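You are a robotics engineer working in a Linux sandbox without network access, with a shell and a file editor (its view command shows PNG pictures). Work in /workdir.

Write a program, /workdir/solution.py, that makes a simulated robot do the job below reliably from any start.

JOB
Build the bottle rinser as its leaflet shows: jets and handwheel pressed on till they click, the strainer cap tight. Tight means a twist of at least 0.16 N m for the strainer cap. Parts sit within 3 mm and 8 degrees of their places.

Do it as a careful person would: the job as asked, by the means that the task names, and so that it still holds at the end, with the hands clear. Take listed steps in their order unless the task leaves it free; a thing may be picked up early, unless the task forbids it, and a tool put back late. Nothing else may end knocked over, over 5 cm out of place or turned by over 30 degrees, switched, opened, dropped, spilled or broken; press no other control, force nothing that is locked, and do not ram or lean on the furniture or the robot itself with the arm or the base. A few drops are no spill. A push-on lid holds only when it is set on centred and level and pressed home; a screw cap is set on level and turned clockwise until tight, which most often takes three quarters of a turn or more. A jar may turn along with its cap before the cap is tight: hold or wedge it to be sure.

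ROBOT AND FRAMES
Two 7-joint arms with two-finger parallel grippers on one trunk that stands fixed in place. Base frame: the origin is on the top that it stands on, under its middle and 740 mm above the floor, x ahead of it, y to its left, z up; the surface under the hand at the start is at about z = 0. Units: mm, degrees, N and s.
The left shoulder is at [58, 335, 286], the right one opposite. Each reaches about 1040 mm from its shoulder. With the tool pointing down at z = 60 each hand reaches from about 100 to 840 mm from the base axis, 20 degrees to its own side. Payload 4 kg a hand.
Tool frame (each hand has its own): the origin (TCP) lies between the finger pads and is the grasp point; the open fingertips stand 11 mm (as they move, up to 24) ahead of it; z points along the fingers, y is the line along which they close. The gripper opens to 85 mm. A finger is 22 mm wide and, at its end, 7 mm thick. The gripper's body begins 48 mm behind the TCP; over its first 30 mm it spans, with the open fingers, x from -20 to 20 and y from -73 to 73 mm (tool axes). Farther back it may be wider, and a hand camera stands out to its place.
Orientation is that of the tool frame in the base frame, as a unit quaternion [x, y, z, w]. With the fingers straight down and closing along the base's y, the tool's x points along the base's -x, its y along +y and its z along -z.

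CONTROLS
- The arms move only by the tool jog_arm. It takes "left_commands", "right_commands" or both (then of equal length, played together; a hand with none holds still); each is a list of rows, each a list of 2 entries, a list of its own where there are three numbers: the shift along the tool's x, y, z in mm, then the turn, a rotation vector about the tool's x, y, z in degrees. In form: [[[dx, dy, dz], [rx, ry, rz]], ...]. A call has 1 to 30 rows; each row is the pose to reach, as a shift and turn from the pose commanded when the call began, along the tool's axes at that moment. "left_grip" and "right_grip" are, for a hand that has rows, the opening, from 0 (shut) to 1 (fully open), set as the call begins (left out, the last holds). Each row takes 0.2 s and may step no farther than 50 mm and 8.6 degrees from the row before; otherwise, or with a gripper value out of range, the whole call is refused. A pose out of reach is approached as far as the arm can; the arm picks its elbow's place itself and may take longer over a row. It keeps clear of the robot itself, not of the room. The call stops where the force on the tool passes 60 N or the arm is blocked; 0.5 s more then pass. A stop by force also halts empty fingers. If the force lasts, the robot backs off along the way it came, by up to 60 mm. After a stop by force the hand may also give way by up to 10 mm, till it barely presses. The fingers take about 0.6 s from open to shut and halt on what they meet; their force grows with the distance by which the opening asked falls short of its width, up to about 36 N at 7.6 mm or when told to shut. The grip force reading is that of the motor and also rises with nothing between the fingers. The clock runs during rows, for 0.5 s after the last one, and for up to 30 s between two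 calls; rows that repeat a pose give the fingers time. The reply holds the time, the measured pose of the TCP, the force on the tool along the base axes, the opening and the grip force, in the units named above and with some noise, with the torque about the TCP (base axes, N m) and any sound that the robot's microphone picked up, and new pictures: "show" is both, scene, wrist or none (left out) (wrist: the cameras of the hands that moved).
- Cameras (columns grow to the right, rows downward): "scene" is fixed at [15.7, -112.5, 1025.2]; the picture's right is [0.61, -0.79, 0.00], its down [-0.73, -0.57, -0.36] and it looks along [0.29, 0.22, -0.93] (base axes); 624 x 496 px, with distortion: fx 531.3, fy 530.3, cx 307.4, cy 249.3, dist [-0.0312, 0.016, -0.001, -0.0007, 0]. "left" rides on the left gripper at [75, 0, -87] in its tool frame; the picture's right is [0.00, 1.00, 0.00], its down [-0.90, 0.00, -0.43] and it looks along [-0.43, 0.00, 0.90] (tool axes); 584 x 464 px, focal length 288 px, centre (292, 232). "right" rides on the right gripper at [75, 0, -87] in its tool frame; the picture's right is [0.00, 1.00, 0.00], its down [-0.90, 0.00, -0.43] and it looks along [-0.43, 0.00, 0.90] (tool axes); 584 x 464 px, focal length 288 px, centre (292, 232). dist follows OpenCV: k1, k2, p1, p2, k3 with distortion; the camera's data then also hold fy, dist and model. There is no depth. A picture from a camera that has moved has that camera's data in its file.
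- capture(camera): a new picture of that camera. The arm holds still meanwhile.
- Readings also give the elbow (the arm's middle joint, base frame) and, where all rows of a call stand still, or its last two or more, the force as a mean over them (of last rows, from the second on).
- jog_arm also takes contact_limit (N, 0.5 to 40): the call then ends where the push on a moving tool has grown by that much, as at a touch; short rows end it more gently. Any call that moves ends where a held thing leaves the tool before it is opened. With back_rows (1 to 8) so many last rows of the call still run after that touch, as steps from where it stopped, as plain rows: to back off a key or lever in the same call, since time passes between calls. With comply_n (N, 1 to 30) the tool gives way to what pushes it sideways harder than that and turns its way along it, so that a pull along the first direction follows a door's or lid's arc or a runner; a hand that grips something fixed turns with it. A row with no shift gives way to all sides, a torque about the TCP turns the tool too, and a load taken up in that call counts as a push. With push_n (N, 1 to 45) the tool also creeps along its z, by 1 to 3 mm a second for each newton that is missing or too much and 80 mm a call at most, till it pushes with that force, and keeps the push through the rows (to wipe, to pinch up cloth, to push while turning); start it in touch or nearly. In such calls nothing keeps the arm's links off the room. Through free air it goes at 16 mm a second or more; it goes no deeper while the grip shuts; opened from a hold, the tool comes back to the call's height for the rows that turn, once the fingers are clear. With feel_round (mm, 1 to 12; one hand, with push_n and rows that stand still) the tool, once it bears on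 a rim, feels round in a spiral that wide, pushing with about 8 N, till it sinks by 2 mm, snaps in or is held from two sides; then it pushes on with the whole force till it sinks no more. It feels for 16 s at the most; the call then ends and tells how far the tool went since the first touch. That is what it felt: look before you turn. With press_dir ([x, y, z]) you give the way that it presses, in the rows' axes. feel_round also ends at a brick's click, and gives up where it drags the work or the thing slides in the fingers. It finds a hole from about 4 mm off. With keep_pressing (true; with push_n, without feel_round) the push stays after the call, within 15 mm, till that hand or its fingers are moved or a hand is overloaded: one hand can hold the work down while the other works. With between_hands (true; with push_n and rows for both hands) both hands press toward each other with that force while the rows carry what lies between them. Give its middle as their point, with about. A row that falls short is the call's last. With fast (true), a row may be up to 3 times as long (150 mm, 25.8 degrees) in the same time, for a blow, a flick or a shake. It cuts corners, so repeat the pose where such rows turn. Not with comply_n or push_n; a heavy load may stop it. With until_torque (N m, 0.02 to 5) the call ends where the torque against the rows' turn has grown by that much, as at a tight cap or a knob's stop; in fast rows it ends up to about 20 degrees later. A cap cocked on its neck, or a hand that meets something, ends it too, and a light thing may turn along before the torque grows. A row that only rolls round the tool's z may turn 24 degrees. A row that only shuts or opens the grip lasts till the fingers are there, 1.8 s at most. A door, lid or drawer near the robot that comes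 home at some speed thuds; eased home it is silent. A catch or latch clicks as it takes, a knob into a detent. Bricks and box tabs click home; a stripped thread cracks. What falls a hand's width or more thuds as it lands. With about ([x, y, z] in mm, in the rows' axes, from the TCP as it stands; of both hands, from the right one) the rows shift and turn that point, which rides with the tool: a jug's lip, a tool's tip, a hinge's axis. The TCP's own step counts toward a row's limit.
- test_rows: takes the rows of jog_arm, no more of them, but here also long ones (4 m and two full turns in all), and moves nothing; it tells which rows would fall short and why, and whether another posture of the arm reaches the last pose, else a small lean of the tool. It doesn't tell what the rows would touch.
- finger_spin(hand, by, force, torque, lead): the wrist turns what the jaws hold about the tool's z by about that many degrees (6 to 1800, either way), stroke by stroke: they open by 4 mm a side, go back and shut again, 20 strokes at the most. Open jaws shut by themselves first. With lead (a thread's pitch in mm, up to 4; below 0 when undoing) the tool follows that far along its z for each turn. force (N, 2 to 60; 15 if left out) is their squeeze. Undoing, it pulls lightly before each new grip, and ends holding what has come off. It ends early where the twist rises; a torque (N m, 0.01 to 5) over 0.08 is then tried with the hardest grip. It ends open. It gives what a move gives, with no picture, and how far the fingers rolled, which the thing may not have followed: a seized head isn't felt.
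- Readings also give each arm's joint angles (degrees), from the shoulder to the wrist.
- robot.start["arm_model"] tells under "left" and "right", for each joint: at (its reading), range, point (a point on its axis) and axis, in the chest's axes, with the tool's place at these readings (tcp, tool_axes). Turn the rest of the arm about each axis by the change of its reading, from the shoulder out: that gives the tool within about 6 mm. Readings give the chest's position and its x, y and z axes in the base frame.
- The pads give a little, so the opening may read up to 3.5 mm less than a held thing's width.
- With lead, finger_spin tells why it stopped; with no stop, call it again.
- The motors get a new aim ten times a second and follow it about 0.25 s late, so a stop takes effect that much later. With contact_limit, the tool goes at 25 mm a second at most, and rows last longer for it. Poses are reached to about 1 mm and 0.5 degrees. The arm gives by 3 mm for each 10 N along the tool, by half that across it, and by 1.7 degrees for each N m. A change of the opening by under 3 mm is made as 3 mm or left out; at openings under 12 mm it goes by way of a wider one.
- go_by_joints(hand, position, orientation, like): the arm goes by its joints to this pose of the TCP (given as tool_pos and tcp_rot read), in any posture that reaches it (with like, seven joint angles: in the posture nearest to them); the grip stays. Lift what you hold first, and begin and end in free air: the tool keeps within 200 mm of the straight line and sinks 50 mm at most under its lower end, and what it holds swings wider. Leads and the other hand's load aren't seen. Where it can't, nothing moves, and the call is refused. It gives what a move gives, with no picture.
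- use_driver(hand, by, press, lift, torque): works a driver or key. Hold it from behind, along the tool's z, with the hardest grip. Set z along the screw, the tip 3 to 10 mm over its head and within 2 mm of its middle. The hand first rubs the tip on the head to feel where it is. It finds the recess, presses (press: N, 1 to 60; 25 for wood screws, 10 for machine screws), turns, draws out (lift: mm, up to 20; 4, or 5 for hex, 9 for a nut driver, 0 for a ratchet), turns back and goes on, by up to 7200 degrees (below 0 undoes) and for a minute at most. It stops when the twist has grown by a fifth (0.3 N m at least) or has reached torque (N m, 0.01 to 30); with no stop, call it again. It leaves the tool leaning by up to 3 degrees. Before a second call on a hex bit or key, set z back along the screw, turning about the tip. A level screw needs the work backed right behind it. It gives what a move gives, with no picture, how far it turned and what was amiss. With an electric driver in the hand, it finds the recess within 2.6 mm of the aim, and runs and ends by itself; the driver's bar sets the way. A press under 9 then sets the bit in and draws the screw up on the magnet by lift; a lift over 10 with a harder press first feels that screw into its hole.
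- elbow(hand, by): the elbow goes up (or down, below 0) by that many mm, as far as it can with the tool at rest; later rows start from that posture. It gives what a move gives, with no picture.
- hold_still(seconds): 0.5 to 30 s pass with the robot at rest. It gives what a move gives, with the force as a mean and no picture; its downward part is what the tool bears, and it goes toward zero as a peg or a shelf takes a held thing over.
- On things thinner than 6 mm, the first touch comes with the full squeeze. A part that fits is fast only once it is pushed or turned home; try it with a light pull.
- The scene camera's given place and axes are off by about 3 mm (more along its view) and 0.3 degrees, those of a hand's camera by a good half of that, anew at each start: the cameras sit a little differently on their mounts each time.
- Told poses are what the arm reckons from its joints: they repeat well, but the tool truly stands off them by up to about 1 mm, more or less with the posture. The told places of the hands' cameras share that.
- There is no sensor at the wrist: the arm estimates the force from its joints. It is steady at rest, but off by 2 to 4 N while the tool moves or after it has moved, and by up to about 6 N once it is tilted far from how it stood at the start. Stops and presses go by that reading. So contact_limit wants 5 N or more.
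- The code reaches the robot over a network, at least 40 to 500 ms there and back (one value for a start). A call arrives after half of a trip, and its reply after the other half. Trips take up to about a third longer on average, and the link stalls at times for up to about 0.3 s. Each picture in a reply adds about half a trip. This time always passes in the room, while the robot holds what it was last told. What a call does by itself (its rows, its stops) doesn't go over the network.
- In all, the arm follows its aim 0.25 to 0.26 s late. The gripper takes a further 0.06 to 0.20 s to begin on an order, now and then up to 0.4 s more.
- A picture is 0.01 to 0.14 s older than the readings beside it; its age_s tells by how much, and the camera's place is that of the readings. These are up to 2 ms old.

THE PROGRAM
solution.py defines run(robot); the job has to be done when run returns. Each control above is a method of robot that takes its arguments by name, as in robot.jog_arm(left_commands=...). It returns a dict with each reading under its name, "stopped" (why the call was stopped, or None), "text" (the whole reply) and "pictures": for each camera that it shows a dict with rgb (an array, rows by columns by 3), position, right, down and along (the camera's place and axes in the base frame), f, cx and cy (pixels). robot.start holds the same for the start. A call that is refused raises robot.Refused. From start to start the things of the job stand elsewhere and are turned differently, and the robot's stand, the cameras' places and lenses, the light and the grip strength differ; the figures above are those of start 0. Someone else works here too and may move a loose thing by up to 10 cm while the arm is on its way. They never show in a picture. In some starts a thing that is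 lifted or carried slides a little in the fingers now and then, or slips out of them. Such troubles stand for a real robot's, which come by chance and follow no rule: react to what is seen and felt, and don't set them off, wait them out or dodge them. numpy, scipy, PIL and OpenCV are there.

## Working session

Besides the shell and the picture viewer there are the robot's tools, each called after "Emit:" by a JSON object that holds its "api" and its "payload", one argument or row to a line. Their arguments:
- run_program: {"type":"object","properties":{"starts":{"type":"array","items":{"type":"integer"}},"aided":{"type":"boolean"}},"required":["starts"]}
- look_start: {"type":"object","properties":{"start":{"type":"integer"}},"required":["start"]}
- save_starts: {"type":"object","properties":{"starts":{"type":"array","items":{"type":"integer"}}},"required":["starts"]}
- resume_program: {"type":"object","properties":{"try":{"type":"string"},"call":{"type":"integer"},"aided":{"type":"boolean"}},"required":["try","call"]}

Start 0 reads:
t: 0.0
left_tool_pos: [492.1, 232.0, 316.8]
left_tcp_rot: [0.0, 1.0, 0.0, 0.002]
left_ft_force: [-0.1, 0.0, 0.0]
left_ft_torque: [0.0, -0.02, 0.0]
left_gripper_width: 85.2
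left_grip_force: 0.3
left_joint angles: [-27.1, 33.3, -69.6, 80.8, 31.1, 86.7, 139.2]
left_elbow: [257.1, 442.1, 641.1]
right_tool_pos: [425.6, -175.5, 346.5]
right_tcp_rot: [0.001, 1.0, 0.001, 0.001]
right_ft_force: [0.1, 0.4, 0.2]
right_ft_torque: [-0.08, 0.03, -0.02]
right_gripper_width: 85.2
right_grip_force: 0.2
right_joint angles: [-17.2, 19.3, -56.2, 84.7, 16.0, 84.3, 141.0]
right_elbow: [186.0, -378.0, 685.0]
chest position: [0.1, 0.1, 285.8]
chest axes: [[1.0, 0.0, 0.0], [0.0, 1.0, 0.0], [0.0, 0.0, 1.0]]
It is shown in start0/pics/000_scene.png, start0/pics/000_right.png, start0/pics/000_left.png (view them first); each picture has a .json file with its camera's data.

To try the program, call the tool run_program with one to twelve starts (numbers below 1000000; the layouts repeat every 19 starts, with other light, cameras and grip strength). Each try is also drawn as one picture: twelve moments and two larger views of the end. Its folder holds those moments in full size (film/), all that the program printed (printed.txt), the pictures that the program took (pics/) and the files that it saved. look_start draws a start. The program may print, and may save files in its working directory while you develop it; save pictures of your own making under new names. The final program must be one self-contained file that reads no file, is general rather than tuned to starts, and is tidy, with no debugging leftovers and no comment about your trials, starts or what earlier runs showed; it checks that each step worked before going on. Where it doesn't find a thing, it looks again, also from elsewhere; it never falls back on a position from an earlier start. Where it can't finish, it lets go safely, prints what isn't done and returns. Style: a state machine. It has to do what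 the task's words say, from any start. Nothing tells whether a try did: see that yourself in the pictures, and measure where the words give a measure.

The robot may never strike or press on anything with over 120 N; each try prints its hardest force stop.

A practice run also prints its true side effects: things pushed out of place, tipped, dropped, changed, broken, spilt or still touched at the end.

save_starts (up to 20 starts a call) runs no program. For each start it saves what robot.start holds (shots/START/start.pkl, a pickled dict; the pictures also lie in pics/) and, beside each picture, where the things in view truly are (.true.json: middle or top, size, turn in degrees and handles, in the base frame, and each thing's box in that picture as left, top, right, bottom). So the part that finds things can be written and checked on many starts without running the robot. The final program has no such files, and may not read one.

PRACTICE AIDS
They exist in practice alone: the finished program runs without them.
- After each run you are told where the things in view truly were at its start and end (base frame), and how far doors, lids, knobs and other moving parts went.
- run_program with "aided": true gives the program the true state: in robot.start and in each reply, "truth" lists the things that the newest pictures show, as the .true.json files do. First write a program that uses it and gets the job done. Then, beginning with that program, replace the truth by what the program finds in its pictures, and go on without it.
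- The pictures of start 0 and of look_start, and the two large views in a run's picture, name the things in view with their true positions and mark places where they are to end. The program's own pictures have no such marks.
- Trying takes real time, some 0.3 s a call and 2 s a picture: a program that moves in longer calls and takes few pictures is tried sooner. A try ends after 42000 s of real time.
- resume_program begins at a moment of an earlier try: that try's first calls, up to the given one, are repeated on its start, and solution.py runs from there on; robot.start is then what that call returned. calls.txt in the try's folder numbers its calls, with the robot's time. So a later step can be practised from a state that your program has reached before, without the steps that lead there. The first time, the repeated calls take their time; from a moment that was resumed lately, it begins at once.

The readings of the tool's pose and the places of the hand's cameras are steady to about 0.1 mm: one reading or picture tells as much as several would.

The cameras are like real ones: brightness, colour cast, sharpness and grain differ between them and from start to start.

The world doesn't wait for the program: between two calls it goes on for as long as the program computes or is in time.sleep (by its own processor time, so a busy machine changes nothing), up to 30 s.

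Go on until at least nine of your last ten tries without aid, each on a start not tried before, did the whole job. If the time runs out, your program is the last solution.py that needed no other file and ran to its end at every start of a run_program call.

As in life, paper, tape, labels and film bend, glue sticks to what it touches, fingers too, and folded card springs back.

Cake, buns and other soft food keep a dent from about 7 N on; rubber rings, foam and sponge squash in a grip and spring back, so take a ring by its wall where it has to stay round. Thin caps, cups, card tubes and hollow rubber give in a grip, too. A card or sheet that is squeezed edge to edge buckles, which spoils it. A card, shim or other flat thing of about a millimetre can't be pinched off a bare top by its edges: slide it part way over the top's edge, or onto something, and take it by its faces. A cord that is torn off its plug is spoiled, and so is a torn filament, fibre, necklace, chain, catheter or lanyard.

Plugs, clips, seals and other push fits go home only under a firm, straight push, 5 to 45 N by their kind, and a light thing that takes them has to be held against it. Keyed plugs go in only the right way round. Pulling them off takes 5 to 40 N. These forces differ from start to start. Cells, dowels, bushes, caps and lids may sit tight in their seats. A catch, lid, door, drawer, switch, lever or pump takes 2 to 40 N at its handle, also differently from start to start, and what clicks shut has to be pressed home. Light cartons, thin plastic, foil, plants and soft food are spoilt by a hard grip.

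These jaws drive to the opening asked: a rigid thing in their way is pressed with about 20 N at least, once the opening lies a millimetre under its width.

```bash
cd /workdir; ls -laR . | head -50; cat start0/pics/*.json; nproc; free -g; python3 -c "import cv2, scipy, numpy; print(cv2.__version__, scipy.__version__, numpy.__version__)"
```

```text
.:
total 16
drwxr-xr-x  4 agent agent 4096 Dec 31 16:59 .
drwxr-xr-x 22 root  root  4096 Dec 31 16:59 ..
drwxr-xr-x  2 agent agent 4096 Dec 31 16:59 pics
drwxr-xr-x  3 agent agent 4096 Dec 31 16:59 start0

./pics:
total 8
drwxr-xr-x 2 agent agent 4096 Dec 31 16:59 .
drwxr-xr-x 4 agent agent 4096 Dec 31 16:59 ..

./start0:
total 12
drwxr-xr-x 3 agent agent 4096 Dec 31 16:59 .
drwxr-xr-x 4 agent agent 4096 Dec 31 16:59 ..
drwxr-xr-x 2 agent agent 4096 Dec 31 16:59 pics

./start0/pics:
total 1228
drwxr-xr-x 2 agent agent   4096 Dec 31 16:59 .
drwxr-xr-x 3 agent agent   4096 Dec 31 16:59 ..
-rw-r--r-- 1 agent agent    193 Jan  1  1970 000_left.json
-rw-r--r-- 1 agent agent 395996 Jan  1  1970 000_left.png
-rw-r--r-- 1 agent agent    191 Jan  1  1970 000_right.json
-rw-r--r-- 1 agent agent 371093 Jan  1  1970 000_right.png
-rw-r--r-- 1 agent agent    272 Jan  1  1970 000_scene.json
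-rw-r--r-- 1 agent agent 463346 Jan  1  1970 000_scene.png
{"position": [417.5, 232.0, 404.6], "right": [0.0009, 1.0, -0.0009], "down": [0.9005, -0.0004, 0.4349], "along": [0.4349, -0.0012, -0.9005], "f": 288.0, "cx": 292.0, "cy": 232.0, "age_s": 0.08}{"position": [350.0, -175.0, 434.0], "right": [0.0019, 1.0, 0.0009], "down": [0.9008, -0.0022, 0.4341], "along": [0.4341, -0.0, -0.9008], "f": 288.0, "cx": 292.0, "cy": 232.0, "age_s": 0.099}{"position": [15.7, -112.5, 1025.2], "right": [0.615, -0.7885, 0.0], "down": [-0.7342, -0.5726, -0.3647], "along": [0.2876, 0.2243, -0.9311], "f": 531.3, "cx": 307.4, "cy": 249.3, "fy": 530.3, "dist": [-0.0312, 0.016, -0.001, -0.0007, 0], "model": "radial", "age_s": 0.08}2
               total        used        free      shared  buff/cache   available
Mem:               3           0           3           0           0           3
Swap:              0           0           0
4.12.0 1.16.1 2.3.5
```

View /workdir/start0/pics/000_scene.png

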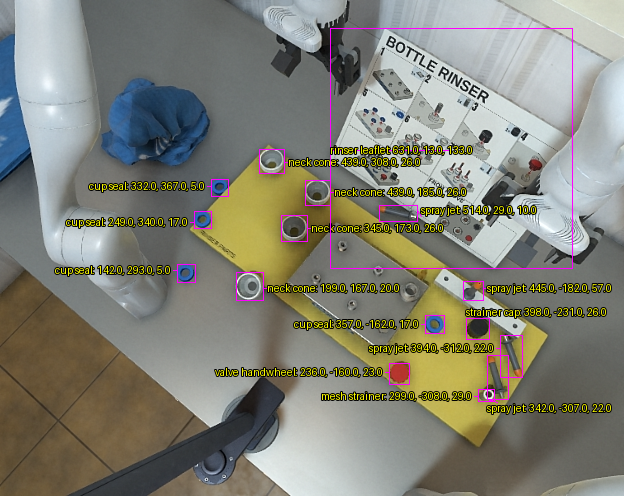

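View /workdir/start0/pics/000_right.png

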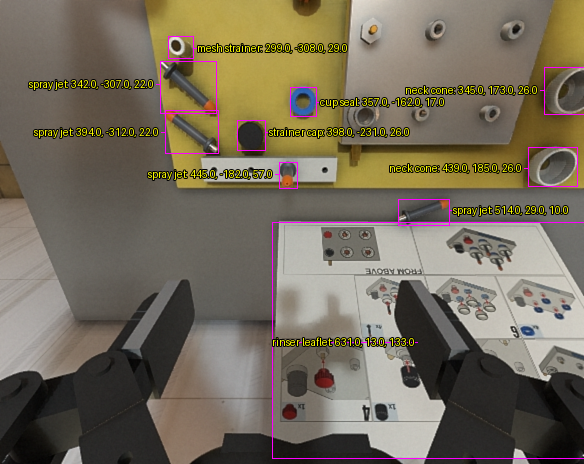

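View /workdir/start0/pics/000_left.png

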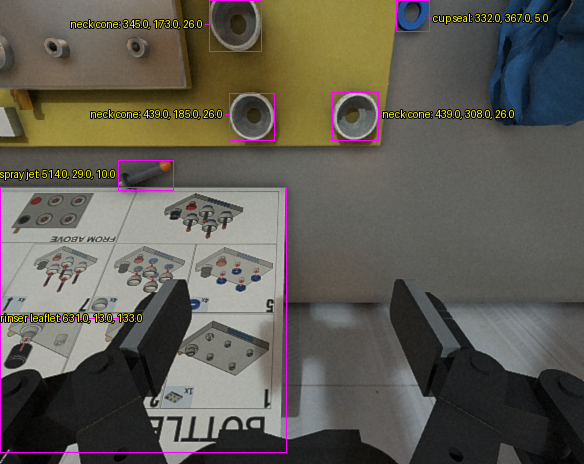

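Emit:
{"api": "save_starts", "payload": {
  "starts": [0,1,2,3,4,5,6,7,8,9,10,11,12,13,14,15,16,17,18]
}}

```text
shots/0: start.pkl, pics/000_scene.true.json, pics/000_right.true.json, pics/000_left.true.json
shots/1: start.pkl, pics/000_scene.true.json, pics/000_right.true.json, pics/000_left.true.json
shots/2: start.pkl, pics/000_scene.true.json, pics/000_right.true.json, pics/000_left.true.json
shots/3: start.pkl, pics/000_scene.true.json, pics/000_right.true.json, pics/000_left.true.json
shots/4: start.pkl, pics/000_scene.true.json, pics/000_right.true.json, pics/000_left.true.json
shots/5: start.pkl, pics/000_scene.true.json, pics/000_right.true.json, pics/000_left.true.json
shots/6: start.pkl, pics/000_scene.true.json, pics/000_right.true.json, pics/000_left.true.json
shots/7: start.pkl, pics/000_scene.true.json, pics/000_right.true.json, pics/000_left.true.json
shots/8: start.pkl, pics/000_scene.true.json, pics/000_right.true.json, pics/000_left.true.json
shots/9: start.pkl, pics/000_scene.true.json, pics/000_right.true.json, pics/000_left.true.json
shots/10: start.pkl, pics/000_scene.true.json, pics/000_right.true.json, pics/000_left.true.json
shots/11: start.pkl, pics/000_scene.true.json, pics/000_right.true.json, pics/000_left.true.json
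shots/12: start.pkl, pics/000_scene.true.json, pics/000_right.true.json, pics/000_left.true.json
shots/13: start.pkl, pics/000_scene.true.json, pics/000_right.true.json, pics/000_left.true.json
shots/14: start.pkl, pics/000_scene.true.json, pics/000_right.true.json, pics/000_left.true.json
shots/15: start.pkl, pics/000_scene.true.json, pics/000_right.true.json, pics/000_left.true.json
shots/16: start.pkl, pics/000_scene.true.json, pics/000_right.true.json, pics/000_left.true.json
shots/17: start.pkl, pics/000_scene.true.json, pics/000_right.true.json, pics/000_left.true.json
shots/18: start.pkl, pics/000_scene.true.json, pics/000_right.true.json, pics/000_left.true.json
```

```bash
cd /workdir; ls shots/0 shots/0/pics; cat shots/0/pics/000_scene.true.json; python3 -c "
import pickle
d=pickle.load(open('shots/0/start.pkl','rb'))
for k,v in d.items():
    if k=='pictures':
        for c,p in v.items(): print(c,{a:(b if a!='rgb' else b.shape) for a,b in p.items()})
    else: print(k,':',v)
"; pip list 2>/dev/null; which gcc g++ cc
```

```text
shots/0:
pics
start.pkl

shots/0/pics:
000_left.json
000_left.png
000_left.true.json
000_right.json
000_right.png
000_right.true.json
000_scene.json
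000_scene.png
000_scene.true.json
{"time_s": 0.0, "things": [{"name": "cup seal", "centre": [249.0, 340.0, 17.0], "size": [34.0, 34.0, 9.0], "yaw": 168.0, "tilt": 0, "foot_top_z": [12.0, 21.0], "box": [194, 211, 211, 228]}, {"name": "neck cone", "centre": [199.0, 167.0, 20.0], "size": [52.0, 52.0, 28.0], "yaw": -79.0, "tilt": 23, "foot_top_z": [-5.0, 44.0], "box": [236, 272, 263, 300]}, {"name": "cup seal", "centre": [332.0, 367.0, 5.0], "size": [34.0, 34.0, 9.0], "yaw": -138.0, "tilt": 0, "foot_top_z": [0.0, 9.0], "box": [211, 179, 228, 196]}, {"name": "neck cone", "centre": [345.0, 173.0, 26.0], "size": [52.0, 52.0, 28.0], "yaw": -90.0, "tilt": 0, "foot_top_z": [12.0, 40.0], "box": [281, 215, 307, 241]}, {"name": "cup seal", "centre": [142.0, 293.0, 5.0], "size": [34.0, 34.0, 9.0], "yaw": 113.0, "tilt": 0, "foot_top_z": [0.0, 9.0], "box": [177, 264, 195, 282]}, {"name": "neck cone", "centre": [439.0, 308.0, 26.0], "size": [52.0, 52.0, 28.0], "yaw": 117.0, "tilt": 0, "foot_top_z": [12.0, 40.0], "box": [259, 149, 284, 173]}, {"name": "cup seal", "centre": [357.0, -162.0, 17.0], "size": [34.0, 34.0, 9.0], "yaw": -90.0, "tilt": 0, "foot_top_z": [12.0, 21.0], "box": [425, 315, 444, 333]}, {"name": "neck cone", "centre": [439.0, 185.0, 26.0], "size": [52.0, 52.0, 28.0], "yaw": -19.0, "tilt": 0, "foot_top_z": [12.0, 40.0], "box": [305, 180, 330, 205]}, {"name": "mesh strainer", "centre": [299.0, -308.0, 29.0], "size": [18.0, 18.0, 34.0], "yaw": 36.0, "tilt": 0, "foot_top_z": [12.0, 46.0], "box": [478, 389, 494, 401]}, {"name": "spray jet", "centre": [514.0, 29.0, 10.0], "size": [24.0, 24.0, 80.0], "yaw": -159.0, "tilt": 95, "foot_top_z": [-8.0, 27.0], "box": [379, 205, 417, 221]}, {"name": "spray jet", "centre": [445.0, -182.0, 57.0], "size": [24.0, 24.0, 80.0], "yaw": -90.0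, "tilt": 0, "foot_top_z": [17.0, 97.0], "box": [463, 281, 483, 300]}, {"name": "spray jet", "centre": [394.0, -312.0, 22.0], "size": [24.0, 24.0, 80.0], "yaw": -128.0, "tilt": 95, "foot_top_z": [7.0, 37.0], "box": [500, 335, 522, 377]}, {"name": "spray jet", "centre": [342.0, -307.0, 22.0], "size": [24.0, 24.0, 80.0], "yaw": 46.0, "tilt": 95, "foot_top_z": [7.0, 37.0], "box": [487, 355, 508, 399]}, {"name": "strainer cap", "centre": [398.0, -231.0, 26.0], "size": [35.0, 35.0, 28.0], "yaw": -105.0, "tilt": 0, "foot_top_z": [12.0, 40.0], "box": [466, 318, 489, 339]}, {"name": "valve handwheel", "centre": [236.0, -160.0, 23.0], "size": [36.0, 36.0, 22.0], "yaw": -74.0, "tilt": 0, "foot_top_z": [12.0, 34.0], "box": [389, 363, 409, 384]}, {"name": "rinser leaflet", "centre": [631.0, 13.0, 133.0], "size": [420.0, 193.0, 265.0], "yaw": -90.0, "tilt": 0, "foot_top_z": [0.0, 265.0], "box": [330, 28, 572, 268]}]}stopped : None
text : t: 0.0
left_tool_pos: [492.1, 232.0, 316.8]
left_tcp_rot: [0.0, 1.0, 0.0, 0.002]
left_ft_force: [-0.1, 0.0, 0.0]
left_ft_torque: [0.0, -0.02, 0.0]
left_gripper_width: 85.2
left_grip_force: 0.3
left_joint angles: [-27.1, 33.3, -69.6, 80.8, 31.1, 86.7, 139.2]
left_elbow: [257.1, 442.1, 641.1]
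right_tool_pos: [425.6, -175.5, 346.5]
right_tcp_rot: [0.001, 1.0, 0.001, 0.001]
right_ft_force: [0.1, 0.4, 0.2]
right_ft_torque: [-0.08, 0.03, -0.02]
right_gripper_width: 85.2
right_grip_force: 0.2
right_joint angles: [-17.2, 19.3, -56.2, 84.7, 16.0, 84.3, 141.0]
right_elbow: [186.0, -378.0, 685.0]
chest position: [0.1, 0.1, 285.8]
chest axes: [[1.0, 0.0, 0.0], [0.0, 1.0, 0.0], [0.0, 0.0, 1.0]]
t : 0.0
left_tool_pos : [492.1, 232.0, 316.8]
left_tcp_rot : [0.0, 1.0, 0.0, 0.002]
left_ft_force : [-0.1, 0.0, 0.0]
left_ft_torque : [0.0, -0.02, 0.0]
left_gripper_width : 85.2
left_grip_force : 0.3
left_joint angles : [-27.1, 33.3, -69.6, 80.8, 31.1, 86.7, 139.2]
left_elbow : [257.1, 442.1, 641.1]
right_tool_pos : [425.6, -175.5, 346.5]
right_tcp_rot : [0.001, 1.0, 0.001, 0.001]
right_ft_force : [0.1, 0.4, 0.2]
right_ft_torque : [-0.08, 0.03, -0.02]
right_gripper_width : 85.2
right_grip_force : 0.2
right_joint angles : [-17.2, 19.3, -56.2, 84.7, 16.0, 84.3, 141.0]
right_elbow : [186.0, -378.0, 685.0]
chest position : [0.1, 0.1, 285.8]
chest axes : [[1.0, 0.0, 0.0], [0.0, 1.0, 0.0], [0.0, 0.0, 1.0]]
scene {'position': array([  15.7, -112.5, 1025.2]), 'right': array([ 0.615 , -0.7885,  0.    ]), 'down': array([-0.7342, -0.5726, -0.3647]), 'along': array([ 0.2876,  0.2243, -0.9311]), 'f': 531.3, 'cx': 307.4, 'cy': 249.3, 'fy': 530.3, 'dist': array([-0.0312,  0.016 , -0.001 , -0.0007,  0.    ]), 'model': 'radial', 'age_s': 0.08, 'rgb': (496, 624, 3)}
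right {'position': array([ 350., -175.,  434.]), 'right': array([1.9e-03, 1.0e+00, 9.0e-04]), 'down': array([ 0.9008, -0.0022,  0.4341]), 'along': array([ 0.4341, -0.    , -0.9008]), 'f': 288.0, 'cx': 292.0, 'cy': 232.0, 'age_s': 0.099, 'rgb': (464, 584, 3)}
left {'position': array([417.5, 232. , 404.6]), 'right': array([ 9.e-04,  1.e+00, -9.e-04]), 'down': array([ 9.005e-01, -4.000e-04,  4.349e-01]), 'along': array([ 0.4349, -0.0012, -0.9005]), 'f': 288.0, 'cx': 292.0, 'cy': 232.0, 'age_s': 0.08, 'rgb': (464, 584, 3)}
arm_model : {'left': {'at': [-27.13, 33.34, -69.58, 80.8, 31.15, 86.66, 139.25], 'range': [[-175.0, 175.0], [-126.0, 126.0], [-175.0, 175.0], [2.0, 145.0], [-175.0, 175.0], [-117.0, 117.0], [-175.0, 175.0]], 'point': [[60.0, 330.0, -128.3], [57.5, 334.8, 0.0], [157.5, 393.2, 175.8], [257.0, 441.7, 354.8], [411.2, 301.5, 346.5], [491.2, 232.3, 340.6], [491.6, 232.1, 173.2]], 'axis': [[0.0, 0.0, -1.0], [-0.456, 0.89, 0.0], [0.4891, 0.2506, 0.8354], [0.5377, 0.6676, -0.5151], [0.7562, -0.652, -0.0557], [0.6531, 0.7573, 0.0016], [0.003, -0.0005, -1.0]], 'slides': [False, False, False, False, False, False, False], 'tcp': [492.0, 232.0, 31.1], 'tool_axes': [[-1.0, 0.0004, -0.003], [0.0004, 1.0, -0.0005], [0.003, -0.0005, -1.0]]}, 'right': {'at': [-17.25, 19.31, -56.18, 84.73, 16.03, 84.33, 140.97], 'range': [[-175.0, 175.0], [-126.0, 126.0], [-175.0, 175.0], [2.0, 145.0], [-175.0, 175.0], [-117.0, 117.0], [-175.0, 175.0]], 'point': [[60.0, -330.0, -128.3], [58.4, -335.1, 0.0], [123.0, -361.9, 198.6], [185.7, -377.6, 398.9], [343.3, -242.3, 380.5], [425.1, -175.8, 370.2], [425.3, -175.5, 202.8]], 'axis': [[0.0, 0.0, 1.0], [0.2965, 0.955, 0.0], [-0.3159, 0.0981, -0.9437], [-0.5837, 0.7641, 0.2748], [-0.7739, -0.6259, 0.0967], [-0.6289, 0.7775, -0.0001], [-0.0017,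 -0.0012, 1.0]], 'slides': [False, False, False, False, False, False, False], 'tcp': [425.6, -175.3, 60.7], 'tool_axes': [[-1.0, 0.001, -0.0017], [0.001, 1.0, 0.0012], [0.0017, 0.0012, -1.0]]}}which: no gcc in (/usr/local/sbin:/usr/local/bin:/usr/sbin:/usr/bin:/sbin:/bin)
which: no g++ in (/usr/local/sbin:/usr/local/bin:/usr/sbin:/usr/bin:/sbin:/bin)
which: no cc in (/usr/local/sbin:/usr/local/bin:/usr/sbin:/usr/bin:/sbin:/bin)
```

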